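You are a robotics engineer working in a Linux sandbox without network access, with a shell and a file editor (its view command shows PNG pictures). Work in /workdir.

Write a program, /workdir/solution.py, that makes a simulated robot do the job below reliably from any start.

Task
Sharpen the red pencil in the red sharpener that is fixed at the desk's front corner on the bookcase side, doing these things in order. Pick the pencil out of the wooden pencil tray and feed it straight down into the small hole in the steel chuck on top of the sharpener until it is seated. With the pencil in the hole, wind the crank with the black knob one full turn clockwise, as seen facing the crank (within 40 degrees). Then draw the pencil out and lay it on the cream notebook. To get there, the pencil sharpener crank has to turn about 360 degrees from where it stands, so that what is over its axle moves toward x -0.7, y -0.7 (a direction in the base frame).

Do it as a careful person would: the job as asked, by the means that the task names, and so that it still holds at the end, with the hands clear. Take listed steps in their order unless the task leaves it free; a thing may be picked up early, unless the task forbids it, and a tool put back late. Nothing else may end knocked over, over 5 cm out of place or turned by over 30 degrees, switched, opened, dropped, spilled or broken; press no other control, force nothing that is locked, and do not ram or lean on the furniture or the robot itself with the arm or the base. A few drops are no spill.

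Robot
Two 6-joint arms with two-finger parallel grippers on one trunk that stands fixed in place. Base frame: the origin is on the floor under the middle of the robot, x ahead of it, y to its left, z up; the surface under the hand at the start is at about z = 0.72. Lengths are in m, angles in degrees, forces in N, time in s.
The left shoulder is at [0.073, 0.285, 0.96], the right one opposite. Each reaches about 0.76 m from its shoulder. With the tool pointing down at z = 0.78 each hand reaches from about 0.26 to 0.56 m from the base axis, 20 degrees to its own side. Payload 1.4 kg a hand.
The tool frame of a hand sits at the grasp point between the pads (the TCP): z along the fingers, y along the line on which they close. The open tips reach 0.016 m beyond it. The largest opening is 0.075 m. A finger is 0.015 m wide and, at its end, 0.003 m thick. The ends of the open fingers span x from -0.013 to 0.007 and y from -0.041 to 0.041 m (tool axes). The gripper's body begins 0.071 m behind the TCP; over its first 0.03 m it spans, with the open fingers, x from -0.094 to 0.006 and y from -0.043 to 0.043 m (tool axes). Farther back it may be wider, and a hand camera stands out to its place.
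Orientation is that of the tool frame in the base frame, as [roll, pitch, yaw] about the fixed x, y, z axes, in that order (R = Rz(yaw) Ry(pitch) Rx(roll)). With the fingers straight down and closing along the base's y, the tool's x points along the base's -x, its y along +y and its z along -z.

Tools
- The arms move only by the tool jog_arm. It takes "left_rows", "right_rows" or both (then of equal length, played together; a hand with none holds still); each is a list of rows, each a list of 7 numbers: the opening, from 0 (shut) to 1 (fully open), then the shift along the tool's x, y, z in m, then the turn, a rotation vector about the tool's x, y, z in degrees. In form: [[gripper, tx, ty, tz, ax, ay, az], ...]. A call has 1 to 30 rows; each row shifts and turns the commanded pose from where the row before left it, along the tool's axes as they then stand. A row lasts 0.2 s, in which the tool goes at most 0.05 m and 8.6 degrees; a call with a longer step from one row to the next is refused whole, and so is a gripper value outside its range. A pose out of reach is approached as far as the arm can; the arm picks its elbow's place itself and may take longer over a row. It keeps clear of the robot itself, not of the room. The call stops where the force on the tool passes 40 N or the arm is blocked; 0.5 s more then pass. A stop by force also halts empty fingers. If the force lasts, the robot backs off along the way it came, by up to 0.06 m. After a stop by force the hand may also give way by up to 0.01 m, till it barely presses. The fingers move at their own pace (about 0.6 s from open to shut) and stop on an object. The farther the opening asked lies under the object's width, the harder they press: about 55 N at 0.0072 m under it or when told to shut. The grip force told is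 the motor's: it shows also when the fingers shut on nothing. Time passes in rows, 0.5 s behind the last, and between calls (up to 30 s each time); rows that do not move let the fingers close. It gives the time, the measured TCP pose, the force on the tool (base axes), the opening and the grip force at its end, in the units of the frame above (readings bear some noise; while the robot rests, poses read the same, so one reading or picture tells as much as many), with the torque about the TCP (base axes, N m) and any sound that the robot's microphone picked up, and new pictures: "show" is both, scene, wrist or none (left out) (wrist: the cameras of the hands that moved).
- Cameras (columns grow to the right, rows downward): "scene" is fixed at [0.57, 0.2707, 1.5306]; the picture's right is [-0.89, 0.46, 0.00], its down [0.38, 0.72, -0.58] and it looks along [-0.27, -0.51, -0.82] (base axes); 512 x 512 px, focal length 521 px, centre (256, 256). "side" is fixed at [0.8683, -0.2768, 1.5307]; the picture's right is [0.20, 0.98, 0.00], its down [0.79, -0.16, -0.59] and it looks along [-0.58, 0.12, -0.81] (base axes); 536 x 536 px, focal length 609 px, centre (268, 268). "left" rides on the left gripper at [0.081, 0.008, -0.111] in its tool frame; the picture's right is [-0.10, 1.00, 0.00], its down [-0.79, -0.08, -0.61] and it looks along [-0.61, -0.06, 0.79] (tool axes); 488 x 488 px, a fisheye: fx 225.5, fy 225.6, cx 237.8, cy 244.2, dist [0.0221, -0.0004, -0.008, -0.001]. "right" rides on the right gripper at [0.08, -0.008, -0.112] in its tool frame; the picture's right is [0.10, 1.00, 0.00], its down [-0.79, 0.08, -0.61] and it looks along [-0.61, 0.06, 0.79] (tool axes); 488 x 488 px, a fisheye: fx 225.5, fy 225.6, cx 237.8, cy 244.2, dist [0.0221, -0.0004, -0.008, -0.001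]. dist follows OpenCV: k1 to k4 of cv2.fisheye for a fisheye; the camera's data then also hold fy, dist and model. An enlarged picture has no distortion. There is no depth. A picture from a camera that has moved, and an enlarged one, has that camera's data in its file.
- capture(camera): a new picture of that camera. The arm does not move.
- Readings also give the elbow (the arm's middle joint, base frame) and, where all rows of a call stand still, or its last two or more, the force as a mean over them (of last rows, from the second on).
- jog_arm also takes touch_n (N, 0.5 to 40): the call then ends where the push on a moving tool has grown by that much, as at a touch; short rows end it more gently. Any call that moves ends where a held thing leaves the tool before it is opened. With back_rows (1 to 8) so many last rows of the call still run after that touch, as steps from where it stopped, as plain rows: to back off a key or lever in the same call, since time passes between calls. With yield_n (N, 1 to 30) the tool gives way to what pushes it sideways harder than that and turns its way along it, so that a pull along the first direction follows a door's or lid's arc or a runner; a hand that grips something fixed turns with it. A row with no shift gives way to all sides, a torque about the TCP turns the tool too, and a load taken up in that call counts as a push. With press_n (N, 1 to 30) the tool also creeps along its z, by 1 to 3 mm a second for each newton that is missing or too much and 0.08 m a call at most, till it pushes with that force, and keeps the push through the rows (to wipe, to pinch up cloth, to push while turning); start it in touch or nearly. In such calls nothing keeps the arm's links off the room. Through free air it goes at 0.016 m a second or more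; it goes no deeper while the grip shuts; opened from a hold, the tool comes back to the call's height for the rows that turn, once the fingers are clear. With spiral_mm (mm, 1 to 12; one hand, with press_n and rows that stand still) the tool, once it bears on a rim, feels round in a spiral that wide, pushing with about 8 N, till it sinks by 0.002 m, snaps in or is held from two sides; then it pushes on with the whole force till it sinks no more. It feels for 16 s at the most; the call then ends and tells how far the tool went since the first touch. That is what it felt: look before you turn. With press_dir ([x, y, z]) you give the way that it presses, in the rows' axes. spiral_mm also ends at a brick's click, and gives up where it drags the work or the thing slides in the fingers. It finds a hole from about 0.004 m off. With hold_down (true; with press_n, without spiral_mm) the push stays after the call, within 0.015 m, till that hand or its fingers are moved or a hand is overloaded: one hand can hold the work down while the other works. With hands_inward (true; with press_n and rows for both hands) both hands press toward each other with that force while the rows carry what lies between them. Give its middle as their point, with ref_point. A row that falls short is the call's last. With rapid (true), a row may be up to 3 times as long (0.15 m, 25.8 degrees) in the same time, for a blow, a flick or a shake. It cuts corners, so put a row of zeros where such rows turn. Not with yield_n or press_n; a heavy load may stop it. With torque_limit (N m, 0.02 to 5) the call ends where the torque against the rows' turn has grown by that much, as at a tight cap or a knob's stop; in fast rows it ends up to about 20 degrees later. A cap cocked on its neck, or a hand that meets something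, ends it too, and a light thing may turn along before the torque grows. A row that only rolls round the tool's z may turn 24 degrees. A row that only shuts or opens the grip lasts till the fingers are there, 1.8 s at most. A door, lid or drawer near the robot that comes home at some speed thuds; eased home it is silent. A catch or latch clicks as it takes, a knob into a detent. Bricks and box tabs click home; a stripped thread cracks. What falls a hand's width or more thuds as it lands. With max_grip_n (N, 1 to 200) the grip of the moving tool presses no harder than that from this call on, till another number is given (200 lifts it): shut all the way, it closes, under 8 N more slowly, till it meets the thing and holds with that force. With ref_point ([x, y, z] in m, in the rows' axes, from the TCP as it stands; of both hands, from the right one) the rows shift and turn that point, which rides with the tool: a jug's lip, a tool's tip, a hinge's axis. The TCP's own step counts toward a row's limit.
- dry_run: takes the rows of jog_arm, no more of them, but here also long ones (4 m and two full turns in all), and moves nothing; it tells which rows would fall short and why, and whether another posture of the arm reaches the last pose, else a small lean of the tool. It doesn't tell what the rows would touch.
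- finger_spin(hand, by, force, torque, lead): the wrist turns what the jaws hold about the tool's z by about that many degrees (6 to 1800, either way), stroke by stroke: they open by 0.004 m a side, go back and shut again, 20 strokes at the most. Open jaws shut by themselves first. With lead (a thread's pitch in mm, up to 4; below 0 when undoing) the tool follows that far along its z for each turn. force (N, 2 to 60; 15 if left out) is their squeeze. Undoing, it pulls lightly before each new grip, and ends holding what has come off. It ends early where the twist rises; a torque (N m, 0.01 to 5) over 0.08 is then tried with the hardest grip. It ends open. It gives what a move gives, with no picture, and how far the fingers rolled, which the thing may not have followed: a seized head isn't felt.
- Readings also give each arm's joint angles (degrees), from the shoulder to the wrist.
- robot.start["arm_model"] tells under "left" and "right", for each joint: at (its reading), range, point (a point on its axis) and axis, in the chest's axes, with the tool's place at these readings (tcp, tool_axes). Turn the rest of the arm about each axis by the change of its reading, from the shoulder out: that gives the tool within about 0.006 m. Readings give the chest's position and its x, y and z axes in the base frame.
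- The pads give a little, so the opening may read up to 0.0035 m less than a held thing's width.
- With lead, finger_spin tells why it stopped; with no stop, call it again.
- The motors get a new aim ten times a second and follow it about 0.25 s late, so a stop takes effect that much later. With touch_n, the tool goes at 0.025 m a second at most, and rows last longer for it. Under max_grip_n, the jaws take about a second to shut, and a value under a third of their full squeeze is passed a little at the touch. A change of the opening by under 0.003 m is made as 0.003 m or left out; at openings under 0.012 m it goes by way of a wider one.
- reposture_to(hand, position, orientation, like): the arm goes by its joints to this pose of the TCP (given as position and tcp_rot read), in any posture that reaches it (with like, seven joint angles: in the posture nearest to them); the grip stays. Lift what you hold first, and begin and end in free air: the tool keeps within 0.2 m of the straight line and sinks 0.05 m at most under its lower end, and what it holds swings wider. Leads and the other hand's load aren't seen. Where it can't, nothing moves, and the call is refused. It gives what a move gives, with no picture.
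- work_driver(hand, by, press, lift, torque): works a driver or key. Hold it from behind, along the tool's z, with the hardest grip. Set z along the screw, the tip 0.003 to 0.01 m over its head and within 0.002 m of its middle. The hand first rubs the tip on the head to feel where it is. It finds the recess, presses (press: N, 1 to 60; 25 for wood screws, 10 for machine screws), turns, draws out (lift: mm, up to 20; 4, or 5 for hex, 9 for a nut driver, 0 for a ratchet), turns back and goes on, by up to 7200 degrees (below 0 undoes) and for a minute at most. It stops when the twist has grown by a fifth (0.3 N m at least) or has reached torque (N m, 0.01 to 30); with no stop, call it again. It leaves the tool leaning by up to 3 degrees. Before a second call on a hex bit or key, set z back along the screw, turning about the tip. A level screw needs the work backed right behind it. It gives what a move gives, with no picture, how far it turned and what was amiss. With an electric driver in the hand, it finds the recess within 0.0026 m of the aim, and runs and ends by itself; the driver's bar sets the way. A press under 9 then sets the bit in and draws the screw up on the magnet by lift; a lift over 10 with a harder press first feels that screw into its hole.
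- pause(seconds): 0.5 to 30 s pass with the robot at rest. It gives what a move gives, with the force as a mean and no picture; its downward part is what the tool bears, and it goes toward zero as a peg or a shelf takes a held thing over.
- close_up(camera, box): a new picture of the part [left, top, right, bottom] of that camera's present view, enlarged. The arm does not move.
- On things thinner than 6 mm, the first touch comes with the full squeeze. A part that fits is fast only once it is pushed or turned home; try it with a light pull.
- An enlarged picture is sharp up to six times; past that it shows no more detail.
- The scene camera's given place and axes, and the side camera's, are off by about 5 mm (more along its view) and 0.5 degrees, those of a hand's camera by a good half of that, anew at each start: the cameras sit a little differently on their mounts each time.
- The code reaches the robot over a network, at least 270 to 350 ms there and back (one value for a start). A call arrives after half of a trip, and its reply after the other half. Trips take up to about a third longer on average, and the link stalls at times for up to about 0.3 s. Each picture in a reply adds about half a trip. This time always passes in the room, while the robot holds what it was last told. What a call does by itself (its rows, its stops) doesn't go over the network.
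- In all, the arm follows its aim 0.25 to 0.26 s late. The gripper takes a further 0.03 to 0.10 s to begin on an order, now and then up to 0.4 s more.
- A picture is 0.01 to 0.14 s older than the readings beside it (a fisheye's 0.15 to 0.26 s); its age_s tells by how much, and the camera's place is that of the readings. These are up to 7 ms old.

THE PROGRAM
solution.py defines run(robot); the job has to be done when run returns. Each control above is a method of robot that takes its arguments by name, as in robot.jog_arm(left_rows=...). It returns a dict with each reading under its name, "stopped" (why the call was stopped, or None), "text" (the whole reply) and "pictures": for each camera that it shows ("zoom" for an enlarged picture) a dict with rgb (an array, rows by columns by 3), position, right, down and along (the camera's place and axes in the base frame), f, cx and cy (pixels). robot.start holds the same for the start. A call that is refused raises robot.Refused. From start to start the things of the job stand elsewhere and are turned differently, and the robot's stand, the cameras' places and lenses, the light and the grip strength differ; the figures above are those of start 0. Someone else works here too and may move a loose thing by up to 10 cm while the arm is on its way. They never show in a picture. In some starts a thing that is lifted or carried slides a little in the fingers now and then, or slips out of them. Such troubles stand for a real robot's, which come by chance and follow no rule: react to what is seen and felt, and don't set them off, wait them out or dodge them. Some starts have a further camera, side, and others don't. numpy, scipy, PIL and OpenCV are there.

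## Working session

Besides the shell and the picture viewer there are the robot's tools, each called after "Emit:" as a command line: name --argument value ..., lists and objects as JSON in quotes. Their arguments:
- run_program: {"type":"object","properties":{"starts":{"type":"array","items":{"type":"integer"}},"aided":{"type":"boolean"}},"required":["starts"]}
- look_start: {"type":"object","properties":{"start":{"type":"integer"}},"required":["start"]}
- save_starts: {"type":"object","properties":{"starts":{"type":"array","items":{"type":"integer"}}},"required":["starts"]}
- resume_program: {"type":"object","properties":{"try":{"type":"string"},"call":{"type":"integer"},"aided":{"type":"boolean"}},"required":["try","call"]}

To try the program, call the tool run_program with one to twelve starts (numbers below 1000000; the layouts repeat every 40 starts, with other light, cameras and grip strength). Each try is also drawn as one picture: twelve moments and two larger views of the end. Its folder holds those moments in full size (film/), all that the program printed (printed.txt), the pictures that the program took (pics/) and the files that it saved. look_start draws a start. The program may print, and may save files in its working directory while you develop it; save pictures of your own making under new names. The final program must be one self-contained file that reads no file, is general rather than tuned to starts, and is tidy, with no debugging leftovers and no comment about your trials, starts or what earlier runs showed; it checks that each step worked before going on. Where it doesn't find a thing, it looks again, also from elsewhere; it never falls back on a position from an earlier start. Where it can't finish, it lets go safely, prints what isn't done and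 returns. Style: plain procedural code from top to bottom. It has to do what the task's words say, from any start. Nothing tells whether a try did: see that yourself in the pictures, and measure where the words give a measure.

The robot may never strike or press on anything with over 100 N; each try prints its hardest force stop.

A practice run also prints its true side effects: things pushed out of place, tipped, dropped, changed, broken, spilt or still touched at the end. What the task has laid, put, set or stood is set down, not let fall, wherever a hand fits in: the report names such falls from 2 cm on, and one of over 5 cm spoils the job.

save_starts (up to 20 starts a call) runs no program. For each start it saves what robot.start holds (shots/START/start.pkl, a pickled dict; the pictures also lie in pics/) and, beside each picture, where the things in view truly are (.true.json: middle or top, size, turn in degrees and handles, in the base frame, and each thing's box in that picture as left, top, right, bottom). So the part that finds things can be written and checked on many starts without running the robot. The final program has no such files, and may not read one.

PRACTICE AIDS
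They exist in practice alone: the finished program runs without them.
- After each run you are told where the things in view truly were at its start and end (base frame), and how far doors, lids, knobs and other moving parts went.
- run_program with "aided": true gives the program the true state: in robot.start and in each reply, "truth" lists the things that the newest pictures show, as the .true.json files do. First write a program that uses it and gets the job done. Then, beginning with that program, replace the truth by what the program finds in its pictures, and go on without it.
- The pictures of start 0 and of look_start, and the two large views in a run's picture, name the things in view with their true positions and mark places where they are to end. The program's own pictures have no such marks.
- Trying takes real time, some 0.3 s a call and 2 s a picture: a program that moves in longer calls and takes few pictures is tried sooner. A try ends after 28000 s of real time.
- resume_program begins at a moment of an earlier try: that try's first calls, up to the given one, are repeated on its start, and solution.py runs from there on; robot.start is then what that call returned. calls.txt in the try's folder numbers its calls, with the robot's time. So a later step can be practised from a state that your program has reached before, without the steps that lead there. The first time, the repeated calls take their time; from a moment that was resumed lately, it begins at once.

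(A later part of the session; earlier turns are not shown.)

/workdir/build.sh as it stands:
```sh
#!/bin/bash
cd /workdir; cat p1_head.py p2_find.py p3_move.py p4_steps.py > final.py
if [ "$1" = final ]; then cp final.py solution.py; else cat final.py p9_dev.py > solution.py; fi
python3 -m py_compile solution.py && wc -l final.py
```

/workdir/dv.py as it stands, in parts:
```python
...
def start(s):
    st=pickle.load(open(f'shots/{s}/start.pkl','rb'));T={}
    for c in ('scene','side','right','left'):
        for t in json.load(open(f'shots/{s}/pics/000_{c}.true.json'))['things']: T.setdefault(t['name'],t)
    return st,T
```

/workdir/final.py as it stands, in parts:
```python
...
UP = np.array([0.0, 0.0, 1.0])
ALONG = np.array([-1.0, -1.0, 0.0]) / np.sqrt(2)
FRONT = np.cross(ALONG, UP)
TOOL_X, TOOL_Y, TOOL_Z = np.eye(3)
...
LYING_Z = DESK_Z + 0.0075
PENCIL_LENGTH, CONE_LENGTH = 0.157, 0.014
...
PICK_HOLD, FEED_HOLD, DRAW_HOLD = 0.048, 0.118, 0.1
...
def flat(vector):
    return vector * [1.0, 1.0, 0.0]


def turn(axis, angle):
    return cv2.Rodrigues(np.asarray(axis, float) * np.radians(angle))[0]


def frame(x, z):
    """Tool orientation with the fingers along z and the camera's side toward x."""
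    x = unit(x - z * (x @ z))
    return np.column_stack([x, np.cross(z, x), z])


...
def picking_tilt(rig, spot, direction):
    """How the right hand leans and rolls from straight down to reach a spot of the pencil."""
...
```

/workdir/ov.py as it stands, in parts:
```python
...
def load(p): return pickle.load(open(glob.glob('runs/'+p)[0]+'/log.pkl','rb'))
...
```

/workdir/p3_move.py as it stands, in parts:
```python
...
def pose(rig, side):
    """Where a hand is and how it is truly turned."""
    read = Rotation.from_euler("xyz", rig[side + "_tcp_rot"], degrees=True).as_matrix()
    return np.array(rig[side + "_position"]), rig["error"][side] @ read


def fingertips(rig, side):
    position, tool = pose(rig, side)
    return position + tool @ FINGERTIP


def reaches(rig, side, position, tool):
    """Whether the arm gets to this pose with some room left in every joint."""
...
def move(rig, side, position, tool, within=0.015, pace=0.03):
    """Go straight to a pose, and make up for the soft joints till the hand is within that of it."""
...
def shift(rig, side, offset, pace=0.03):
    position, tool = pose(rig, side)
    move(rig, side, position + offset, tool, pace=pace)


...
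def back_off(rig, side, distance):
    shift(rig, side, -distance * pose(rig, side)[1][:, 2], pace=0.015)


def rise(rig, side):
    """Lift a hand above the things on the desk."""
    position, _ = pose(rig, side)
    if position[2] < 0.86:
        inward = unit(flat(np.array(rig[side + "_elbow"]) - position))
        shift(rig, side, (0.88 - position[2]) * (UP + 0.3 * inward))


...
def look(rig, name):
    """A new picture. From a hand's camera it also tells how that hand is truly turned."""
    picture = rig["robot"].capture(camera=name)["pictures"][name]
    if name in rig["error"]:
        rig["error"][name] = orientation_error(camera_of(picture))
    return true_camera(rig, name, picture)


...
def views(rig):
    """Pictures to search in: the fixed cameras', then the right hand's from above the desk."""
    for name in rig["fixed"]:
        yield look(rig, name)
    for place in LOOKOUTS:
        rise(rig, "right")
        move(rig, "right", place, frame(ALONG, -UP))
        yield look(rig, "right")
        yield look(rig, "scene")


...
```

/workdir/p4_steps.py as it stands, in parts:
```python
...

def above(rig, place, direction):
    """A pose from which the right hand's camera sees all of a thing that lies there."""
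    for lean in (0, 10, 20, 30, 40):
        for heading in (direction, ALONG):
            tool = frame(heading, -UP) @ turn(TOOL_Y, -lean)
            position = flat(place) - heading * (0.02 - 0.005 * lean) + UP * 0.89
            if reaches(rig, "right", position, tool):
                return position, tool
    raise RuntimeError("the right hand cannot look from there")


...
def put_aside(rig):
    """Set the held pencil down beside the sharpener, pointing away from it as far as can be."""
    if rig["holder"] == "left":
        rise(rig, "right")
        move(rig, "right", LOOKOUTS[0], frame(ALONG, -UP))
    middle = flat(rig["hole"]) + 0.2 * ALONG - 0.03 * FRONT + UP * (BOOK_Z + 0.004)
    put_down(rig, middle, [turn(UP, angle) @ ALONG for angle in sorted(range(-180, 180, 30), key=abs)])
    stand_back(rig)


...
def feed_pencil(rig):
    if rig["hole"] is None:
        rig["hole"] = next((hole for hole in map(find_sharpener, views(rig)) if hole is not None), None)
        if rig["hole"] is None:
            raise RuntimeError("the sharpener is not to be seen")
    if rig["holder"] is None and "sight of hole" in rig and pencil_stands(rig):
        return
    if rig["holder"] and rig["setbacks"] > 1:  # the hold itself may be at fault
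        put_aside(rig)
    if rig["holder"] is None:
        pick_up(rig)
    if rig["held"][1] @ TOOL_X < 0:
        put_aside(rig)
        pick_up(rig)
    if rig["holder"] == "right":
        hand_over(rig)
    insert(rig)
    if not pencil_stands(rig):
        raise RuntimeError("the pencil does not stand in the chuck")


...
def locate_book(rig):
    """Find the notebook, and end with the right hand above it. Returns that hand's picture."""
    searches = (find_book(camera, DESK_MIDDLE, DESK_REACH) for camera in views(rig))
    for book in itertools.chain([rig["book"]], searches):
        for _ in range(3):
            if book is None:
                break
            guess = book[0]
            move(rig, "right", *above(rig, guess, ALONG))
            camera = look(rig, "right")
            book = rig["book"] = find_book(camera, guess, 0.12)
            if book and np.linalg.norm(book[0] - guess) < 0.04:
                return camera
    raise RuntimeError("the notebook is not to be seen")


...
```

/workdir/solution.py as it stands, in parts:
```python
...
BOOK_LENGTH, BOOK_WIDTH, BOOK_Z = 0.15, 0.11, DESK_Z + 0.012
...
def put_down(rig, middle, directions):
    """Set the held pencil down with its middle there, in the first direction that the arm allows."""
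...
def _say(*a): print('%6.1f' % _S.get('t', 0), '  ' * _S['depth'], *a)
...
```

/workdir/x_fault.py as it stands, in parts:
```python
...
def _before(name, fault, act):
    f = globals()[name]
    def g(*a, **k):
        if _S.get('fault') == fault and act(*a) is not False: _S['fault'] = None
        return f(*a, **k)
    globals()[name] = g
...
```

View /workdir/runs/025_start9/film.png

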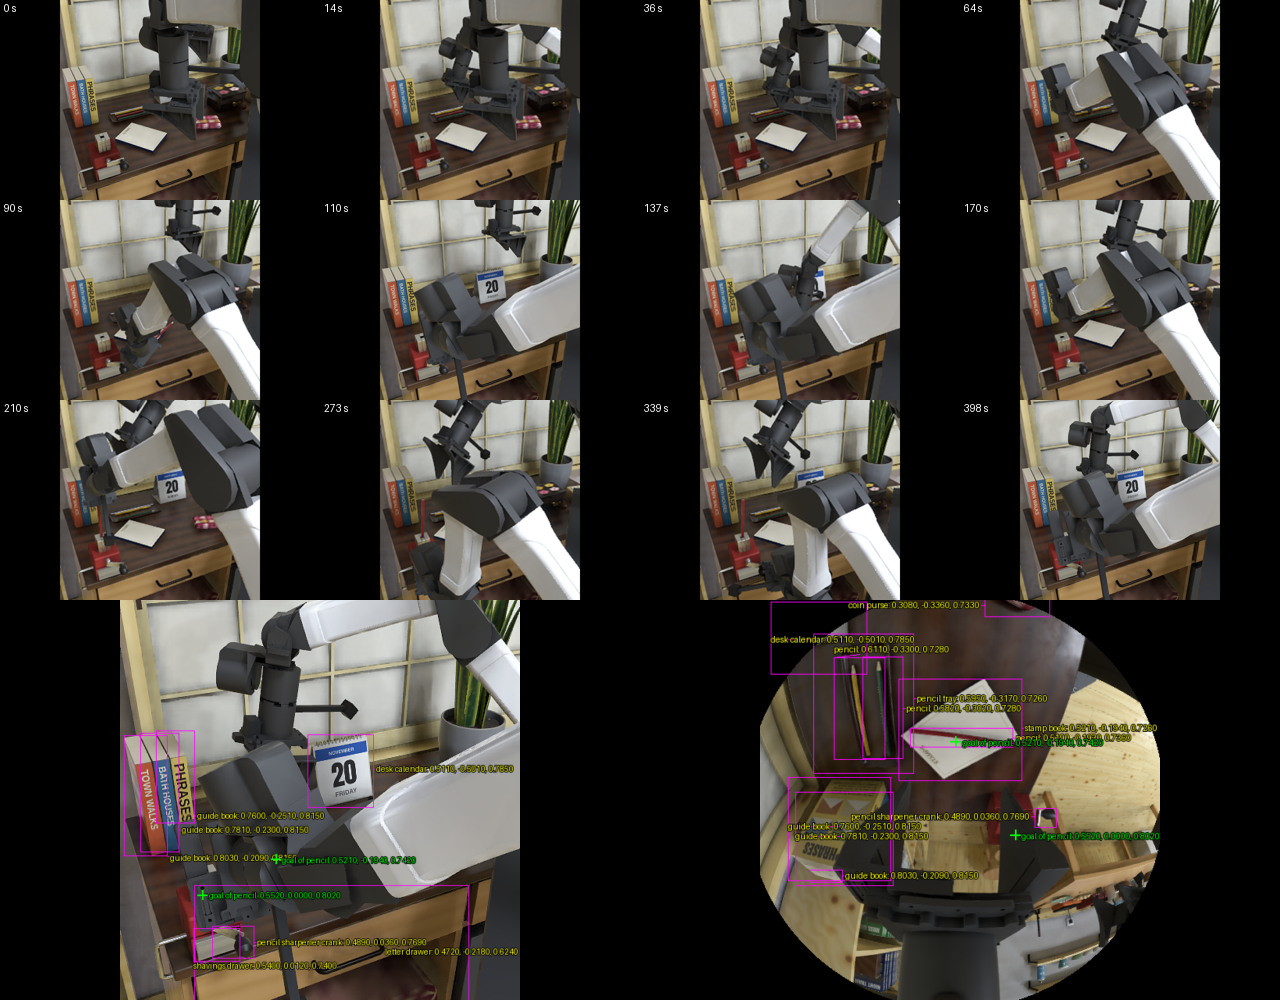

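```bash
cd /workdir && awk '$1+0>64 && $1+0<116 || /^Trouble/' runs/025_start9/printed.txt | grep -v "look \|find_red\|cone_c" | cut -c1-230 | head -n 26; echo; awk '$1+0>44 && $1+0<92 || /^Trouble/' runs/025_start6/printed.txt | grep -v "look \|find_red\|cone_c\|!! None" | cut -c1-230 | head -n 28
```

```text
  64.4    move right [0.4238,-0.1986,1.0017] err [-2.3  0.7 -1.6] 0.8deg n 3 F [0.1, 1.2, -1.9] w 0.0305 q [ 14  17  80  67  79 -25] 
Trouble with feeding the pencil into the sharpener: FAULT.
  64.4  > get_clear
  65.4    move left [0.4947,-0.1523,0.9327] err [0. 0. 0.] 0.1deg n 1 F [-0.7, 1.4, -0.2] w 0.0045 q [ 34  51  78 -13  52  81] 
  67.5  move right [0.38,-0.36,1.] err [0.8 1.2 4.8] 1.8deg n 1 F [-5.5, 0.8, -2.0] w 0.0305 q [ -5  22  74  88  90 -46] 
  67.5  > put_down
  70.3    move left [0.4349,-0.1226,0.8048] err [ 0.1  1.4 -1. ] 0.6deg n 1 F [-4.7, 3.6, 1.9] w 0.0045 q [ 40  49  94   2  74 114] 
  72.6    move left [0.4349,-0.1226,0.7598] err [ 0.1 -1.1  0.8] 0.1deg n 2 F [-2.9, 2.3, 2.1] w 0.0045 q [ 40  55  93  -3  74 115] 
  77.4    press left (3 4) {} tcp [0.441,-0.1331,0.7586] tip [0.4418,-0.1465,0.7486] F [-4.1, 3.3, 6.3] held ([0.4081,-0.2467,0.7645] [-0.2649,-0.9634,0.0408]) | centre=[0.433, -0.158, 0.768] yaw=168.0 tilt=92 foot_top_z=[0.759, 0
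  82.2    press left (7 4) {} tcp [0.4454,-0.1415,0.7573] tip [0.4462,-0.1554,0.748] F [-5.2, 7.1, 10.8] held ([0.4109,-0.2542,0.7684] [-0.2788,-0.9566,0.0852]) | centre=[0.438, -0.165, 0.769] yaw=170.0 tilt=95 foot_top_z=[0.757, 
Trouble with feeding the pencil into the sharpener: the pencil does not get down.
  82.2  > get_clear
  86.5    move left [0.4454,-0.1415,0.8273] err [ 0.4 -0.6  0.1] 0.5deg n 2 F [1.2, -0.6, -0.2] w 0.0045 q [ 40  49  91  -1  72 115] 
  87.5  !! None right hand out of reach, approached as far as the arm can: row 1 (row 1: joint 4 at its end (1 is at the shoulder); short by 0.003 m and 2.0 degrees)
  87.5  move right [0.38,-0.36,1.] err [0.3 0.6 4.4] 1.5deg n 1 F [-2.1, 0.8, -1.3] w 0.0305 q [ -5  22  74  88  90 -46] 
  87.5  > put_down
  89.3    move left [0.4349,-0.1226,0.8048] err [ 0.8 -3.5  4.6] 0.9deg n 1 F [6.2, -5.3, 0.2] w 0.0045 q [ 40  49  93   3  73 114] 
  92.6    move left [0.4349,-0.1226,0.7598] err [ 1.6  0.2 -0.9] 0.3deg n 3 F [-1.4, 0.3, 1.0] w 0.0045 q [ 40  56  93  -3  74 114] 
  97.4    press left (3 4) {} tcp [0.4423,-0.13,0.748] tip [0.443,-0.1433,0.7379] F [-4.9, 4.5, 7.2] held ([0.4094,-0.2436,0.7533] [-0.2649,-0.9636,0.035]) | centre=[0.433, -0.156, 0.756] yaw=167.0 tilt=91 foot_top_z=[0.749, 0.764
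  98.7    grip left 0.3 0.0225 0.0 [-3.5, 2.5, 5.2]
 102.1    move left [0.4438,-0.1324,0.7913] err [-0.3  2.3 -2.1] 1.3deg n 3 F [4.9, -3.5, -2.6] w 0.0225 q [ 40  53  92  -2  73 115] 
 103.7    move left [0.4274,-0.1081,0.88] err [ 1.  -2.8  3.6] 0.9deg n 1 F [4.9, -4.5, -1.7] w 0.0225 q [ 39  36  98   8  73 115] 
 108.5  move left [0.4019,0.1434,0.962] err [2.2 2.3 1.7] 0.8deg n 1 F [5.3, -2.6, 0.8] w 0.0225 q [ 16 -13 141 -10  66 -16] 
 108.5  > pick_up
 109.9    grip right 1.0 0.075 0.1 [-1.0, 0.0, 0.3]
 109.9    > locate_pencil

  45.3    move right [0.5289,-0.2874,0.88] err [ 2.3 -0.5  1.6] 0.6deg n 1 F [4.0, -0.1, 0.2] w 0.0065 q [ -1  36  79  46  74 -42] 
  45.3  !! FAULT skew -35
  45.3  > hand_over
Trouble with feeding the pencil into the sharpener: the right hand does not get to its place.
  49.5  > get_clear
  50.5    move right [0.4495,-0.1943,0.9383] err [ 1.7  1.  -5.1] 0.4deg n 4 F [-5.7, -3.5, -2.6] w 0.0065 q [ 19  47  50  87  93 -25] 
  53.5    move left [0.3708,0.1793,0.962] err [ 1.9 -0.7  1.2] 0.4deg n 1 F [1.5, -1.3, 2.9] w 0.075 q [  9 -19 141   5  60 -20] 
  53.5  > hand_over
Trouble with feeding the pencil into the sharpener: the right hand does not get to its place.
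  58.2  > get_clear
  59.3    grip left 1.0 0.075 0.0 [1.0, -0.4, 0.5]
  60.7    move left [0.3481,0.2031,0.9831] err [-1.5  1.  -6. ] 0.5deg n 6 F [-0.8, -1.8, -3.7] w 0.075 q [  3 -27 141  16  55 -24] 
  61.8    move right [0.4458,-0.192,0.9376] err [-0.1  0.3 -7.8] 0.0deg n 1 F [5.5, 1.4, 0.6] w 0.0065 q [ 20  47  52  87  93 -24] 
  63.1    move left [0.3708,0.1793,0.962] err [ 0.5 -0.1  8.5] 1.6deg n 1 F [-0.4, 2.2, 1.4] w 0.075 q [  8 -21 141   5  59 -20] 
  63.1  > put_down
  65.0    move right [0.372,-0.1463,0.8199] err [ 0.5 -1.   5.6] 0.6deg n 1 F [3.8, 1.2, 0.7] w 0.0065 q [ 29  43  84  63  93 -14] 
  67.2    move right [0.372,-0.1463,0.7749] err [-1.  -1.3  1.9] 0.6deg n 2 F [-5.9, -3.9, 4.6] w 0.0057 q [ 29  48  87  56  93 -14] 
  72.1    press right (3 4) {} tcp [0.3736,-0.1459,0.7535] tip [0.3677,-0.152,0.739] F [0.9, -1.1, 3.1] held ([0.3381,-0.1799,0.7395] [-0.7077,-0.7065,-0.0017]) | centre=[0.392, -0.139, 0.737] yaw=152.0 tilt=100 foot_top_z=[0.719,
  73.4    grip right 0.3 0.0227 0.0 [-0.6, -2.3, 1.9]
  75.2    move right [0.3699,-0.1462,0.788] err [-3.8 -2.9 -9.6] 1.2deg n 2 F [4.2, 3.3, -3.6] w 0.0227 q [ 29  49  86  57  92 -14] 
  76.9    move right [0.3377,-0.1602,0.88] err [ 2.7 -0.5  1.1] 0.6deg n 1 F [2.7, 2.0, -2.2] w 0.0227 q [ 30  33  88  71  92 -14] 
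  78.0  move left [0.3708,0.1793,0.962] err [-0.6 -0.3 -0.8] 0.4deg n 1 F [-3.5, 1.2, -0.6] w 0.075 q [  9 -20 142   5  60 -20] 
  78.0  > pick_up
  79.4    grip right 1.0 0.0745 0.0 [2.1, 0.3, -0.6]
  79.4    > locate_pencil
  79.4      trace_shaft scene [[0.8256,-0.3166,0.7275],[0.7433,-0.1793,0.7275]] score 0.46 | centre=[0.388, -0.139, 0.724] yaw=-135.0 tilt=90 foot_top_z=[0.72, 0.727]
  79.4  > get_clear
  82.7    grip left 1.0 0.075 0.0 [-1.0, 0.9, 0.1]
```

```bash
cd /workdir && awk '$1+0>158 && $1+0<262 || /^Trouble/' runs/025_start3/printed.txt | grep -v "look \|find_red\|cone_c\|find_knob\|trace_sh" | cut -c1-190 | head -n 34; grep -c "held thing left" runs/02[2345]*/printed.txt | grep -v ":0"; grep -h "grip left 0 0.0[23]" runs/02[2345]*/printed.txt | awk '{print $5}' | sort | tr '\n' ' '
```

```text
 159.8      grip left 0.8 0.0605 0.0 [-0.4, 0.7, 1.4]
 161.4      move left [0.5154,0.1531,0.8184] err [ -1.1  -0.4 -10.5] 2.2deg n 27 F [1.8, -1.7, -4.0] w 0.0605 q [  13   43  138  -63   62 -107] 
 164.8    move left [0.5115,0.1532,0.856] err [-2.5  0.7  0.7] 1.1deg n 1 F [0.0, -0.2, -6.4] w 0.075 q [ 10  24 128 -30  60 -22] 
 167.3    move left [0.462,0.1037,0.856] err [1.8 1.4 1.8] 0.5deg n 1 F [5.9, -0.5, -2.7] w 0.075 q [ 19  20 136 -36  68 -15] 
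 167.3    spot_knob (-179.6 [0.5598,0.1107,0.7915]) 177.0
 167.3    > stroke
 173.1      move left [0.5179,0.1498,0.8169] err [0.2 0.3 0.2] 0.3deg n 2 F [-5.6, -1.2, 4.4] w 0.049 q [  2  45 124 -50  51  68] 
 176.1      move left [0.5563,0.1114,0.7915] err [-0.  -0.1 -1.2] 0.3deg n 2 F [-3.3, 0.7, 1.9] w 0.049 q [  7  55 111 -48  56  71] 
 178.5      grip left 0 0.0311 16.3 [-2.2, 1.7, 1.9]
 195.4      !! stopped in row 1 (left hand): the held thing left the tool; the commanded pose is now the measured one 
Trouble with winding the crank: stopped in row 1 (left hand): the held thing left the tool; the commanded pose is now the measured one.
 195.4  > get_clear
 196.6    grip left 0.23 0.0171 0.1 [-1.2, 0.9, -0.5]
 198.0    move left [0.4804,0.1024,0.8118] err [-2.9 -2.2 -6.7] 1.5deg n 16 F [2.1, -1.6, -2.2] w 0.0171 q [ 20  36 138 -59  69 -23] 
 200.0    move left [0.4465,0.1768,0.962] err [-1.6  2.8 -1.1] 0.8deg n 1 F [-4.3, -0.5, -3.2] w 0.0171 q [  7  -4 133  -6  57 -23] 
 200.0  > wind_crank
 201.8    move left [0.5115,0.1532,0.856] err [-0.7  1.7  8. ] 0.7deg n 1 F [-5.0, 2.4, 0.8] w 0.075 q [  9  24 127 -30  59 -21] 
 204.4    move left [0.462,0.1037,0.856] err [ 3.  -1.4 -5.3] 0.7deg n 1 F [4.9, -0.9, -2.3] w 0.075 q [ 20  21 135 -36  69 -16] 
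 204.4    spot_knob (-143.4 [0.5445,0.1089,0.8194]) 223.0
 204.4    > stroke
 208.6      move left [0.5024,0.1483,0.8442] err [-2.7 -1.5  4.9] 0.6deg n 1 F [-2.8, -1.4, 2.8] w 0.049 q [  3  34 129 -46  53  51] 
 212.6      move left [0.5409,0.1099,0.8189] err [ 1.   0.  -0.1] 0.3deg n 3 F [-2.1, 1.2, 2.4] w 0.049 q [  8  46 116 -45  57  54] 
 215.2      grip left 0 0.0272 12.6 [-2.8, 1.3, 1.3]
 239.9      grip left 0.8 0.0602 0.1 [0.5, -0.5, 1.5]
 241.8      move left [0.4608,0.1056,0.822] err [-1.9  2.8 -9.1] 1.8deg n 22 F [2.4, -1.5, -6.1] w 0.0602 q [ 24  37 147 -68  72 -82] 
 244.8    move left [0.5115,0.1532,0.856] err [-1.  -0.2  2.6] 0.9deg n 1 F [-1.5, 0.7, -2.0] w 0.075 q [ 10  25 128 -31  60 -21] 
 247.4    move left [0.462,0.1037,0.856] err [1.9 1.5 0.5] 0.7deg n 1 F [3.9, 0.5, -2.1] w 0.075 q [ 19  20 136 -35  68 -15] 
 247.4    spot_knob (12.19 [0.5036,0.0657,0.7913]) 366.2
 250.3  move left [0.4465,0.1768,0.962] err [-5.  -1.8 -0.7] 0.3deg n 1 F [-1.2, -2.0, -3.7] w 0.075 q [  7  -4 133  -6  58 -22] 
 251.3  move right [0.5398,-0.048,0.993] err [-0.5 -0.1 -0.5] 0.2deg n 1 F [-4.9, -2.8, -3.2] w 0.0748 q [ 23  40  53  53  67 -30] 
 251.3  pencil_stands True 
 251.3  > draw_out
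 255.7    move right [0.5667,-0.0283,0.902] err [0.4 0.1 1. ] 0.4deg n 2 F [1.6, 0.0, 0.8] w 0.0748 q [ 22  42 115 -67  66  -1] 
 259.0    move right [0.5278,0.0106,0.902] err [ 0.4 -1.   3.8] 0.7deg n 2 F [1.7, 1.3, 0.1] w 0.0748 q [ 29  39 121 -70  76   0] 
runs/024_start3/printed.txt:1
runs/025_start3/printed.txt:2
runs/025_start9/printed.txt:2
0.027 0.0272 0.0272 0.0272 0.0272 0.0272 0.0272 0.0272 0.0272 0.0272 0.0272 0.0272 0.0273 0.0273 0.0273 0.0273 0.0273 0.0273 0.0273 0.0273 0.0273 0.0274 0.0274 0.0274 0.0274 0.0274 0.0274 0.0274 0.0274 0.0275 0.0276 0.0277 0.0306 0.0306 0.031 0.031 0.0311 0.0314 0.0316 0.0319 0.032 0.0323 0.033 
```

```bash
cd /workdir && python3 - <<'EOF'
def sub(path, a, b, n=1):
    s=open(path).read(); assert s.count(a)==n, (path, a, s.count(a)); open(path,'w').write(s.replace(a,b))
sub('p4_steps.py', '''def above(rig, place, direction):
    """A pose from which the right hand's camera sees all of a thing that lies there."""
    for lean in (0, 10, 20, 30, 40):
        for heading in (direction, ALONG):
            tool = frame(heading, -UP) @ turn(TOOL_Y, -lean)
            position = flat(place) - heading * (0.02 - 0.005 * lean) + UP * 0.89
            if reaches(rig, "right", position, tool):
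                return position, tool
    raise RuntimeError("the right hand cannot look from there")
''', '''def go_above(rig, place, direction):
    """Take the right hand's camera to see all of a thing that lies there. Whether it gets there."""
    for lean, heading in itertools.product((0, 10, 20, 30, 40), (direction, ALONG)):
        tool = frame(heading, -UP) @ turn(TOOL_Y, -lean)
        position = flat(place) - heading * (0.02 - 0.005 * lean) + UP * 0.89
        if reaches(rig, "right", position, tool):
            rise(rig, "right")
            move(rig, "right", position, tool)
            return True
    return False
''')
sub('p4_steps.py', '''            rise(rig, "right")
            move(rig, "right", *above(rig, middle, pencil[1] * np.sign(pencil[1] @ ALONG)))
''', '''            if not go_above(rig, middle, pencil[1] * np.sign(pencil[1] @ ALONG)):
                break
''')
sub('p4_steps.py', '''            if book is None:
                break
            guess = book[0]
            move(rig, "right", *above(rig, guess, ALONG))
            camera = look(rig, "right")
''', '''            if book is None or not go_above(rig, book[0], ALONG):
                break
            guess, camera = book[0], look(rig, "right")
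''')
sub('p3_move.py', '''    shift(rig, side, -distance * pose(rig, side)[1][:, 2], pace=0.015)
''', '''    position, tool = pose(rig, side)
    move(rig, side, position - distance * tool[:, 2], tool, within=0.05, pace=0.015)
''')
sub('p4_steps.py', '''if rig["holder"] and rig["setbacks"] > 1:''', '''if rig["holder"] == "right" and rig["setbacks"] > 1:''')
sub('p4_steps.py', '''flat(rig["hole"]) + 0.2 * ALONG - 0.03 * FRONT''', '''flat(rig["hole"]) + 0.25 * ALONG - 0.03 * FRONT''')
EOF
./build.sh; python3 - <<'EOF'
import re,glob
for d in sorted(glob.glob('/workdir/runs/0[12][2-8]_start*')):
    L=open(d+'/printed.txt').read().split('\n'); out=[]
    w=None
    for l in L:
        m=re.search(r'^\s*(\S+)\s+move (\w+).* w (0\.00\d+)',l)
        if m:
            k=(m.group(2),float(m.group(3)))
            if w and w[0]==k[0] and abs(w[1]-k[1])>0.0007: out.append(f'{m.group(1)}:{k[0][0]} {w[1]}->{k[1]}')
            w=k
        if 'take_pencil' in l: w=None
    if out: print(d[14:],out)
EOF
```

```text
1035 final.py
012_start4 ['91.1:l 0.0058->0.0048']
017_start6 ['84.1:l 0.0065->0.0057']
018_start11 ['58.5:l 0.0062->0.0055']
023_start25 ['73.7:l 0.0058->0.0048']
024_start5 ['124.3:l 0.0063->0.0056']
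025_start6 ['67.2:r 0.0065->0.0057']
```

```bash
cd /workdir && cat > t17.py <<'EOF'
import pickle,numpy as np,final as F
from final import *
st=pickle.load(open('shots/0/start.pkl','rb'))
rig=dict(st,error={'left':np.eye(3),'right':np.eye(3)})
F.rise=lambda *a:None; F.move=lambda *a,**k:None
rig['right_joint angles']=[10,35,0,85,55,80,-30]
print('rows: FRONT offset; cols: ALONG offset; per cell: above ok, and for 6 pencil headings: . natural  r reversed only  X none')
for hole in ([.516,.035],[.587,.035],[.481,0]):
  h=np.r_[hole,LYING_Z]; print(hole)
  for f in (0.0,-0.1,-0.2,-0.28):
    row=[]
    for a in (0.1,0.2,0.3,0.4):
        m=h+a*ALONG+f*FRONT; s='A' if go_above(rig,m,ALONG) else '-'
        for ang in range(0,360,60):
            d=turn(UP,ang)@ALONG; p=m+PENCIL_LENGTH/2*d
            s+='.' if picking_tilt(rig,p-PICK_HOLD*d,d) is not None else 'r' if picking_tilt(rig,p-(PENCIL_LENGTH+CONE_LENGTH-PICK_HOLD)*d,-d) is not None else 'X'
        row.append(s)
    print('%5.2f'%f,' '.join(row),flush=True)
EOF
time python3 t17.py
```

```text
rows: FRONT offset; cols: ALONG offset; per cell: above ok, and for 6 pencil headings: . natural  r reversed only  X none
[0.516, 0.035]
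 0.00 A..rr.. A..rr.. A..rr.. A..rr..
-0.10 A..rr.. A..rr.. A..rr.. A..rr..
-0.20 A..rr.. A..rr.. A..rr.. A..r...
-0.28 A..rr.. A..rr.. A..rr.. A.rr...
[0.587, 0.035]
 0.00 A..rr.. A..rr.. A..rr.. A..rr..
-0.10 A..rr.. A..rr.. A..rr.. A..rr..
-0.20 A..rr.. A..rr.. A..rr.. A..r...
-0.28 A.XrrX. A..rr.. A..rr.. A.rr...
[0.481, 0]
 0.00 A..rr.. A..rr.. A..rr.. A..rr..
-0.10 A..rr.. A..rr.. A..rr.. A..r...
-0.20 A..rr.. A..rr.. A..rr.. A.rr...
-0.28 A..rr.. A..rr.. A..r... A.rr...
real	0m42.533s
user	0m42.639s
sys	0m0.048s
```

```bash
cd /workdir && cat >> x_fault.py <<'EOF'
def _turned_round(rig, *a):
    _S['fault'] = None; _say('!! FAULT laid across')
    put_down(rig, flat(rig["hole"]) + 0.25 * ALONG - 0.05 * FRONT + UP * (BOOK_Z + 0.004), [turn(UP, a) @ ALONG for a in (-80, 80, -70, 70)])
    _S['fault'] = 'reverse'; raise RuntimeError('FAULT')
_before('hand_over', 'reverse2', _turned_round)
EOF
python3 - <<'EOF'
import pickle
for s in (0,6,10,11,12,13): 
    st=pickle.load(open(f'/workdir/shots/{s}/start.pkl','rb')); print(s,st['left_position'],st['right_position'])
EOF
./build.sh && sed 's/= PLAN/= {6:"skewA35", 10:"reverse2", 11:"skewA-15", 12:"skewC-15", 13:"skewC35"}/' x_fault.py >> solution.py && python3 -m py_compile solution.py
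```

```text
0 [0.274, 0.013, 0.9939] [0.1982, -0.5207, 0.9914]
6 [0.2701, 0.0449, 0.993] [0.2276, -0.4881, 1.0333]
10 [0.2665, 0.053, 0.9932] [0.2332, -0.4877, 1.0297]
11 [0.2713, -0.0016, 0.9937] [0.3097, -0.3232, 0.9921]
12 [0.2685, 0.0439, 1.0143] [0.3151, -0.2375, 1.0262]
13 [0.3131, 0.1145, 0.9921] [0.2365, -0.4904, 1.0235]
1035 final.py
```

Emit:
run_program --starts '[6,10,11,12,13]' --aided true

```text
start 6: the program ran to its end; ended at 366 s after 300 calls; force stops 0; side effects: none; picture: runs/026_start6/film.png
truly, at the start (base frame, m): pencil middle [0.573, -0.268, 0.728], turned -135.0 degrees; sharpener hole top [0.516, 0.035, 0.802], turned -135.0 degrees; pencil sharpener crank middle [0.449, 0.067, 0.786], turned to 0.0 degrees (shut 0.0, open 360.0); stamp book middle [0.482, -0.178, 0.726], turned 124.0 degrees; music box lid middle [0.228, -0.468, 0.796], turned to -0.0 degrees (shut 0.0, open 100.0); alarm clock hour button middle [0.119, -0.552, 0.782], slid to -0.0 (shut 0.0, open 0.002); music box crank middle [0.166, -0.427, 0.758], turned to 0.1 degrees (shut 0.0, open 360.0); music box middle [0.23, -0.47, 0.755], turned -135.0 degrees; alarm clock minute button middle [0.091, -0.57, 0.782], slid to -0.0 (shut 0.0, open 0.002); snake plant middle [0.219, -0.686, 0.97], turned 45.0 degrees; alarm switch middle [0.058, -0.592, 0.787], slid to 0.0 (shut 0.0, open 0.016); alarm clock middle [0.081, -0.576, 0.75], turned -147.0 degrees; shavings drawer middle [0.504, 0.047, 0.74], slid to 0.0 (shut 0.0, open 0.051); coin purse middle [0.272, -0.301, 0.733]; desk calendar middle [0.487, -0.453, 0.785], turned -135.0 degrees; receipt drawer middle [0.125, -0.496, 0.626], slid to 0.0 (shut 0.0, open 0.296)
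truly, at the end (base frame, m): pencil middle [0.488, -0.184, 0.736], turned -116.0 degrees; sharpener hole top [0.516, 0.035, 0.802], turned -135.0 degrees; pencil sharpener crank middle [0.449, 0.067, 0.783], turned to 365.9 degrees (shut 0.0, open 360.0); stamp book middle [0.48, -0.177, 0.726], turned 124.0 degrees; pencil middle [0.56, -0.255, 0.728], turned -135.0 degrees; pencil tray middle [0.573, -0.27, 0.726], turned 45.0 degrees; pencil middle [0.588, -0.283, 0.728], turned -134.0 degrees; guide book middle [0.725, -0.216, 0.815], turned -135.0 degrees; guide book middle [0.746, -0.195, 0.815], turned -135.0 degrees; shavings drawer middle [0.504, 0.047, 0.74], slid to 0.0 (shut 0.0, open 0.051); guide book middle [0.767, -0.173, 0.815], turned -135.0 degrees; letter drawer middle [0.437, -0.182, 0.624], slid to 0.0 (shut 0.0, open 0.296); coin purse middle [0.272, -0.301, 0.733]; desk calendar middle [0.487, -0.453, 0.785], turned -135.0 degrees; music box lid middle [0.228, -0.468, 0.796], turned to -0.0 degrees (shut 0.0, open 100.0); music box middle [0.23, -0.47, 0.755], turned -135.0 degrees
truly, parts that move: pencil sharpener crank turns from 0 (shut) to 360 (open) degrees: 0 at the start, 0 to 365.9 on the way, 365.9 at the end; music box lid turns from 0 (shut) to 100 (open) degrees: -0 at the start, -0 to -0 on the way, -0 at the end; alarm clock hour button slides from 0 (shut) to 2 (open) mm: -0 at the start, -0 to -0 on the way, -0 at the end; music box crank turns from 0 (shut) to 360 (open) degrees: 0.1 at the start, 0.1 to 0.1 on the way, 0.1 at the end; alarm clock minute button slides from 0 (shut) to 2 (open) mm: -0 at the start, -0 to -0 on the way, -0 at the end; alarm switch slides from 0 (shut) to 16 (open) mm: 0 at the start, 0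 to 0 on the way, 0 at the end; shavings drawer slides from 0 (shut) to 51 (open) mm: 0 at the start, 0 to 0 on the way, 0 at the end; receipt drawer slides from 0 (shut) to 296 (open) mm: 0 at the start, 0 to 0 on the way, 0 at the end
0.7275] [-0.454,-0.891,0.]) score 0.96 | centre=[0.488, -0.184, 0.736] yaw=-116.0 tilt=90 foot_top_z=[0.732, 0.739]
 364.4  trace_shaft right [[0.4595,-0.2398,0.7275],[0.5261,-0.1065,0.7275]] score 0.96 | centre=[0.488, -0.184, 0.736] yaw=-116.0 tilt=90 foot_top_z=[0.732, 0.739]
 364.4  cone_contrast 0.5299 
 364.4  cone_contrast -0.06223 
Done: the pencil is sharpened and lies on the notebook.
                                                                                                                                                                                                                                                                                                                                                                                                                                                                                                                                                                                                                                                                                                                                                                                                                                                                                                                                                                                                                                                                                                                                                                                                                                                                                                                                                                                                                                                                                                                                                                                                                                                                                                                                                                                                                                     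                                                                                                                                                                                                                                                                                                                                               .

start 10: the program ran to its end; ended at 337 s after 279 calls; force stops 0; side effects: none; picture: runs/026_start10/film.png
truly, at the start (base frame, m): pencil middle [0.631, -0.281, 0.728], turned -135.0 degrees; sharpener hole top [0.587, 0.035, 0.802], turned -135.0 degrees; pencil sharpener crank middle [0.52, 0.067, 0.786], turned to 0.0 degrees (shut 0.0, open 360.0); stamp book middle [0.516, -0.173, 0.726], turned 112.0 degrees; music box lid middle [0.298, -0.468, 0.796], turned to -0.0 degrees (shut 0.0, open 100.0); alarm clock hour button middle [0.19, -0.552, 0.782], slid to -0.0 (shut 0.0, open 0.002); alarm clock minute button middle [0.162, -0.57, 0.782], slid to -0.0 (shut 0.0, open 0.002); music box crank middle [0.237, -0.427, 0.758], turned to 0.1 degrees (shut 0.0, open 360.0); alarm switch middle [0.128, -0.592, 0.787], slid to 0.0 (shut 0.0, open 0.016); music box middle [0.3, -0.47, 0.755], turned -135.0 degrees; alarm clock middle [0.152, -0.576, 0.75], turned -147.0 degrees; snake plant middle [0.29, -0.686, 0.97], turned 45.0 degrees; coin purse middle [0.343, -0.301, 0.733]; shavings drawer middle [0.575, 0.047, 0.74], slid to 0.0 (shut 0.0, open 0.051); desk calendar middle [0.545, -0.466, 0.785], turned -135.0 degrees; receipt drawer middle [0.196, -0.496, 0.626], slid to 0.0 (shut 0.0, open 0.296)
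truly, at the end (base frame, m): pencil middle [0.525, -0.183, 0.736], turned -119.0 degrees; sharpener hole top [0.587, 0.035, 0.802], turned -135.0 degrees; pencil sharpener crank middle [0.52, 0.067, 0.784], turned to 364.3 degrees (shut 0.0, open 360.0); stamp book middle [0.517, -0.172, 0.726], turned 112.0 degrees; pencil middle [0.617, -0.267, 0.728], turned -135.0 degrees; pencil tray middle [0.63, -0.282, 0.726], turned 45.0 degrees; pencil middle [0.645, -0.295, 0.728], turned -135.0 degrees; coin purse middle [0.343, -0.301, 0.733]; letter drawer middle [0.508, -0.182, 0.624], slid to 0.0 (shut 0.0, open 0.296); shavings drawer middle [0.575, 0.047, 0.74], slid to 0.0 (shut 0.0, open 0.051); desk calendar middle [0.545, -0.466, 0.785], turned -135.0 degrees; guide book middle [0.795, -0.216, 0.815], turned -135.0 degrees; guide book middle [0.817, -0.195, 0.815], turned -135.0 degrees; guide book middle [0.838, -0.173, 0.815], turned -135.0 degrees; music box lid middle [0.298, -0.468, 0.796], turned to -0.0 degrees (shut 0.0, open 100.0); music box middle [0.3, -0.47, 0.755], turned -135.0 degrees
truly, parts that move: pencil sharpener crank turns from 0 (shut) to 360 (open) degrees: 0 at the start, 0 to 364.3 on the way, 364.3 at the end; music box lid turns from 0 (shut) to 100 (open) degrees: -0 at the start, -0 to -0 on the way, -0 at the end; alarm clock hour button slides from 0 (shut) to 2 (open) mm: -0 at the start, -0 to -0 on the way, -0 at the end; alarm clock minute button slides from 0 (shut) to 2 (open) mm: -0 at the start, -0 to -0 on the way, -0 at the end; music box crank turns from 0 (shut) to 360 (open) degrees: 0.1 at the start, 0.1 to 0.1 on the way, 0.1 at the end; alarm switch slides from 0 (shut) to 16 (open) mm: 0 at the start, 0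 to 0 on the way, 0 at the end; shavings drawer slides from 0 (shut) to 51 (open) mm: 0 at the start, 0 to 0 on the way, 0 at the end; receipt drawer slides from 0 (shut) to 296 (open) mm: 0 at the start, 0 to 0 on the way, 0 at the end
275] [-0.4848,-0.8746,0.]) score 0.95 | centre=[0.525, -0.183, 0.736] yaw=-119.0 tilt=90 foot_top_z=[0.732, 0.739]
 335.6  trace_shaft right [[0.4962,-0.2407,0.7275],[0.5679,-0.1113,0.7275]] score 0.95 | centre=[0.525, -0.183, 0.736] yaw=-119.0 tilt=90 foot_top_z=[0.732, 0.739]
 335.6  cone_contrast 0.4873 
 335.6  cone_contrast 0.0006166 
Done: the pencil is sharpened and lies on the notebook.
                                                                                                                                                                                                                                                                                                                                                                                                                                                                                                                                                                                                                                                                                                                                                                                                                                                                                                                                                                                                                                                                                                                                                                                                                                                                                                                                                                                                                                                                                                                                                                                                                                                                                                                                                                                                                                     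                                                                                                                                                                                                                                                                                                                                               .

start 11: the program ran to its end; ended at 279 s after 228 calls; force stops 0; side effects: none; picture: runs/026_start11/film.png
truly, at the start (base frame, m): pencil middle [0.583, -0.329, 0.728], turned -135.0 degrees; sharpener hole top [0.516, -0.035, 0.802], turned -135.0 degrees; pencil sharpener crank middle [0.449, -0.004, 0.786], turned to 0.0 degrees (shut 0.0, open 360.0); stamp book middle [0.434, -0.273, 0.726], turned -147.0 degrees; coin purse middle [0.272, -0.371, 0.733]; music box lid middle [0.228, -0.539, 0.796], turned to -0.0 degrees (shut 0.0, open 100.0); music box crank middle [0.166, -0.498, 0.758], turned to 0.1 degrees (shut 0.0, open 360.0); music box middle [0.23, -0.541, 0.755], turned -135.0 degrees; desk calendar middle [0.497, -0.514, 0.785], turned -135.0 degrees; shavings drawer middle [0.504, -0.024, 0.74], slid to 0.0 (shut 0.0, open 0.051); pencil middle [0.569, -0.315, 0.728], turned -135.0 degrees; pencil tray middle [0.582, -0.33, 0.726], turned 45.0 degrees; pencil middle [0.597, -0.343, 0.728], turned -135.0 degrees; letter drawer middle [0.437, -0.253, 0.624], slid to 0.0 (shut 0.0, open 0.296); alarm clock hour button middle [0.119, -0.623, 0.782], slid to -0.0 (shut 0.0, open 0.002); alarm clock minute button middle [0.091, -0.64, 0.782], slid to -0.0 (shut 0.0, open 0.002)
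truly, at the end (base frame, m): pencil middle [0.431, -0.266, 0.736], turned 151.0 degrees; sharpener hole top [0.516, -0.035, 0.802], turned -135.0 degrees; pencil sharpener crank middle [0.449, -0.004, 0.783], turned to 366.7 degrees (shut 0.0, open 360.0); stamp book middle [0.435, -0.271, 0.726], turned -146.0 degrees; pencil middle [0.569, -0.315, 0.728], turned -135.0 degrees; pencil tray middle [0.582, -0.33, 0.726], turned 45.0 degrees; pencil middle [0.597, -0.343, 0.728], turned -135.0 degrees; coin purse middle [0.272, -0.371, 0.733]; letter drawer middle [0.437, -0.253, 0.624], slid to 0.0 (shut 0.0, open 0.296); desk calendar middle [0.497, -0.514, 0.785], turned -135.0 degrees; shavings drawer middle [0.504, -0.024, 0.74], slid to 0.0 (shut 0.0, open 0.051); guide book middle [0.725, -0.287, 0.815], turned -135.0 degrees; guide book middle [0.746, -0.265, 0.815], turned -135.0 degrees; guide book middle [0.767, -0.244, 0.815], turned -135.0 degrees; music box lid middle [0.228, -0.539, 0.796], turned to -0.0 degrees (shut 0.0, open 100.0); music box middle [0.23, -0.541, 0.755], turned -135.0 degrees
truly, parts that move: pencil sharpener crank turns from 0 (shut) to 360 (open) degrees: 0 at the start, 0 to 366.7 on the way, 366.7 at the end; music box lid turns from 0 (shut) to 100 (open) degrees: -0 at the start, -0 to -0 on the way, -0 at the end; music box crank turns from 0 (shut) to 360 (open) degrees: 0.1 at the start, 0.1 to 0.1 on the way, 0.1 at the end; shavings drawer slides from 0 (shut) to 51 (open) mm: 0 at the start, 0 to 0 on the way, 0 at the end; letter drawer slides from 0 (shut) to 296 (open) mm: 0 at the start, 0 to 0 on the way, 0 at the end; alarm clock hour button slides from 0 (shut) to 2 (open) mm: -0 at the start, -0 to -0 on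 the way, -0 at the end; alarm clock minute button slides from 0 (shut) to 2 (open) mm: -0 at the start, -0 to -0 on the way, -0 at the end
,0.7275] [-0.8746,0.4848,0.]) score 0.90 | centre=[0.431, -0.266, 0.736] yaw=151.0 tilt=90 foot_top_z=[0.732, 0.739]
 277.9  trace_shaft right [[0.3736,-0.2298,0.7275],[0.5032,-0.3013,0.7275]] score 0.90 | centre=[0.431, -0.266, 0.736] yaw=151.0 tilt=90 foot_top_z=[0.732, 0.739]
 277.9  cone_contrast 0.3619 
 277.9  cone_contrast 0.007958 
Done: the pencil is sharpened and lies on the notebook.
                                                                                                                                                                                                                                                                                                                                                                                                                                                                                                                                                                                                                                                                                                                                                                                                                                                                                                                                                                                                                                                                                                                                                                                                                                                                                                                                                                                                                                                                                                                                                                                                                                                                                                                                                                                                                                                                                                                                      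                                                                                                                                                                                                                                              .

start 12: the program ran to its end; ended at 272 s after 246 calls; force stops 0; side effects: none; picture: runs/026_start12/film.png
truly, at the start (base frame, m): pencil middle [0.564, -0.278, 0.728], turned -135.0 degrees; sharpener hole top [0.516, 0.035, 0.802], turned -135.0 degrees; pencil sharpener crank middle [0.449, 0.067, 0.786], turned to 0.0 degrees (shut 0.0, open 360.0); stamp book middle [0.465, -0.185, 0.726], turned 135.0 degrees; coin purse middle [0.272, -0.301, 0.733]; music box lid middle [0.228, -0.468, 0.796], turned to -0.0 degrees (shut 0.0, open 100.0); music box crank middle [0.166, -0.427, 0.758], turned to 0.1 degrees (shut 0.0, open 360.0); shavings drawer middle [0.504, 0.047, 0.74], slid to 0.0 (shut 0.0, open 0.051); desk calendar middle [0.478, -0.463, 0.785], turned -135.0 degrees; music box middle [0.23, -0.47, 0.755], turned -135.0 degrees; pencil middle [0.55, -0.264, 0.728], turned -135.0 degrees; pencil tray middle [0.563, -0.279, 0.726], turned 45.0 degrees; pencil middle [0.578, -0.292, 0.728], turned -135.0 degrees; letter drawer middle [0.437, -0.182, 0.624], slid to 0.0 (shut 0.0, open 0.296); alarm clock hour button middle [0.119, -0.552, 0.782], slid to -0.0 (shut 0.0, open 0.002)
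truly, at the end (base frame, m): pencil middle [0.473, -0.197, 0.736], turned -104.0 degrees; sharpener hole top [0.516, 0.035, 0.802], turned -135.0 degrees; pencil sharpener crank middle [0.449, 0.067, 0.786], turned to 359.0 degrees (shut 0.0, open 360.0); stamp book middle [0.465, -0.185, 0.726], turned 135.0 degrees; pencil middle [0.553, -0.265, 0.728], turned -134.0 degrees; pencil tray middle [0.569, -0.282, 0.726], turned 48.0 degrees; pencil middle [0.583, -0.293, 0.728], turned -133.0 degrees; guide book middle [0.725, -0.216, 0.815], turned -135.0 degrees; shavings drawer middle [0.504, 0.047, 0.74], slid to 0.0 (shut 0.0, open 0.051); letter drawer middle [0.437, -0.182, 0.624], slid to 0.0 (shut 0.0, open 0.296); guide book middle [0.746, -0.195, 0.815], turned -135.0 degrees; coin purse middle [0.272, -0.301, 0.733]; guide book middle [0.767, -0.173, 0.815], turned -135.0 degrees; desk calendar middle [0.478, -0.463, 0.785], turned -135.0 degrees; music box lid middle [0.228, -0.468, 0.796], turned to -0.0 degrees (shut 0.0, open 100.0); music box middle [0.23, -0.47, 0.755], turned -135.0 degrees
truly, parts that move: pencil sharpener crank turns from 0 (shut) to 360 (open) degrees: 0 at the start, 0 to 359 on the way, 359 at the end; music box lid turns from 0 (shut) to 100 (open) degrees: -0 at the start, -0 to -0 on the way, -0 at the end; music box crank turns from 0 (shut) to 360 (open) degrees: 0.1 at the start, 0.1 to 0.1 on the way, 0.1 at the end; shavings drawer slides from 0 (shut) to 51 (open) mm: 0 at the start, 0 to 0 on the way, 0 at the end; letter drawer slides from 0 (shut) to 296 (open) mm: 0 at the start, 0 to 0 on the way, 0 at the end; alarm clock hour button slides from 0 (shut) to 2 (open) mm: -0 at the start, -0 to -0 on the way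, -0 at the end
.7275] [-0.225,-0.9744,0.]) score 0.96 | centre=[0.473, -0.197, 0.736] yaw=-104.0 tilt=90 foot_top_z=[0.732, 0.739]
 271.1  trace_shaft right [[0.4587,-0.2565,0.7275],[0.4943,-0.1118,0.7275]] score 0.96 | centre=[0.473, -0.197, 0.736] yaw=-104.0 tilt=90 foot_top_z=[0.732, 0.739]
 271.1  cone_contrast 0.5309 
 271.1  cone_contrast 0.001972 
Done: the pencil is sharpened and lies on the notebook.
                                                                                                                                                                                                                                                                                                                                                                                                                                                                                                                                                                                                                                                                                                                                                                                                                                                                                                                                                                                                                                                                                                                                                                                                                                                                                                                                                                                                                                                                                                                                                                                                                                                                                                                                                                                                                                                                                                                                                                                                                                                                  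                                                                                                                  .

start 13: the program ran to its end; ended at 293 s after 245 calls; force stops 0; side effects: none; picture: runs/026_start13/film.png
truly, at the start (base frame, m): pencil middle [0.583, -0.259, 0.728], turned -135.0 degrees; sharpener hole top [0.516, 0.035, 0.802], turned -135.0 degrees; pencil sharpener crank middle [0.449, 0.067, 0.786], turned to 0.0 degrees (shut 0.0, open 360.0); stamp book middle [0.493, -0.145, 0.726], turned 165.0 degrees; music box lid middle [0.228, -0.468, 0.796], turned to -0.0 degrees (shut 0.0, open 100.0); alarm clock hour button middle [0.119, -0.552, 0.782], slid to -0.0 (shut 0.0, open 0.002); music box middle [0.23, -0.47, 0.755], turned -135.0 degrees; music box crank middle [0.166, -0.427, 0.758], turned to 0.1 degrees (shut 0.0, open 360.0); alarm clock minute button middle [0.091, -0.57, 0.782], slid to -0.0 (shut 0.0, open 0.002); snake plant middle [0.219, -0.686, 0.97], turned 45.0 degrees; alarm switch middle [0.058, -0.592, 0.787], slid to 0.0 (shut 0.0, open 0.016); shavings drawer middle [0.504, 0.047, 0.74], slid to 0.0 (shut 0.0, open 0.051); alarm clock middle [0.081, -0.576, 0.75], turned -147.0 degrees; coin purse middle [0.272, -0.301, 0.733]; desk calendar middle [0.497, -0.443, 0.785], turned -135.0 degrees; receipt drawer middle [0.125, -0.496, 0.626], slid to 0.0 (shut 0.0, open 0.296)
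truly, at the end (base frame, m): pencil middle [0.505, -0.138, 0.736], turned 14.0 degrees; sharpener hole top [0.516, 0.035, 0.802], turned -135.0 degrees; pencil sharpener crank middle [0.449, 0.067, 0.784], turned to 364.4 degrees (shut 0.0, open 360.0); stamp book middle [0.493, -0.145, 0.726], turned 165.0 degrees; pencil middle [0.57, -0.245, 0.728], turned -135.0 degrees; pencil tray middle [0.585, -0.261, 0.726], turned 47.0 degrees; pencil middle [0.601, -0.274, 0.728], turned -134.0 degrees; shavings drawer middle [0.504, 0.047, 0.74], slid to 0.0 (shut 0.0, open 0.051); guide book middle [0.725, -0.216, 0.815], turned -135.0 degrees; letter drawer middle [0.437, -0.182, 0.624], slid to 0.0 (shut 0.0, open 0.296); guide book middle [0.746, -0.195, 0.815], turned -135.0 degrees; guide book middle [0.767, -0.173, 0.815], turned -135.0 degrees; coin purse middle [0.272, -0.301, 0.733]; desk calendar middle [0.497, -0.443, 0.785], turned -135.0 degrees; music box lid middle [0.228, -0.468, 0.796], turned to -0.0 degrees (shut 0.0, open 100.0); music box middle [0.23, -0.47, 0.755], turned -135.0 degrees
truly, parts that move: pencil sharpener crank turns from 0 (shut) to 360 (open) degrees: 0 at the start, 0 to 364.4 on the way, 364.4 at the end; music box lid turns from 0 (shut) to 100 (open) degrees: -0 at the start, -0 to -0 on the way, -0 at the end; alarm clock hour button slides from 0 (shut) to 2 (open) mm: -0 at the start, -0 to -0 on the way, -0 at the end; music box crank turns from 0 (shut) to 360 (open) degrees: 0.1 at the start, 0.1 to 0.1 on the way, 0.1 at the end; alarm clock minute button slides from 0 (shut) to 2 (open) mm: -0 at the start, -0 to -0 on the way, -0 at the end; alarm switch slides from 0 (shut) to 16 (open) mm: 0 at the start, 0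 to 0 on the way, 0 at the end; shavings drawer slides from 0 (shut) to 51 (open) mm: 0 at the start, 0 to 0 on the way, 0 at the end; receipt drawer slides from 0 (shut) to 296 (open) mm: 0 at the start, 0 to 0 on the way, 0 at the end
1161,0.7275] [0.225,-0.9744,0.]) score 0.96 | centre=[0.505, -0.138, 0.736] yaw=14.0 tilt=90 foot_top_z=[0.73, 0.741]
 291.3  trace_shaft right [[0.5296,-0.1931,0.7275],[0.4957,-0.0444,0.7275]] score 0.96 | centre=[0.505, -0.138, 0.736] yaw=14.0 tilt=90 foot_top_z=[0.73, 0.741]
 291.3  cone_contrast 0.4194 
 291.3  cone_contrast -0.008069 
Done: the pencil is sharpened and lies on the notebook.
                                                                                                                                                                                                                                                                                                                                                                                                                                                                                                                                                                                                                                                                                                                                                                                                                                                                                                                                                                                                                                                                                                                                                                                                                                                                                                                                                                                                                                                                                                                                                                                                                                                                                                                                                                                                                                     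                                                                                                                                                                                                                                                                                                                                               .
```

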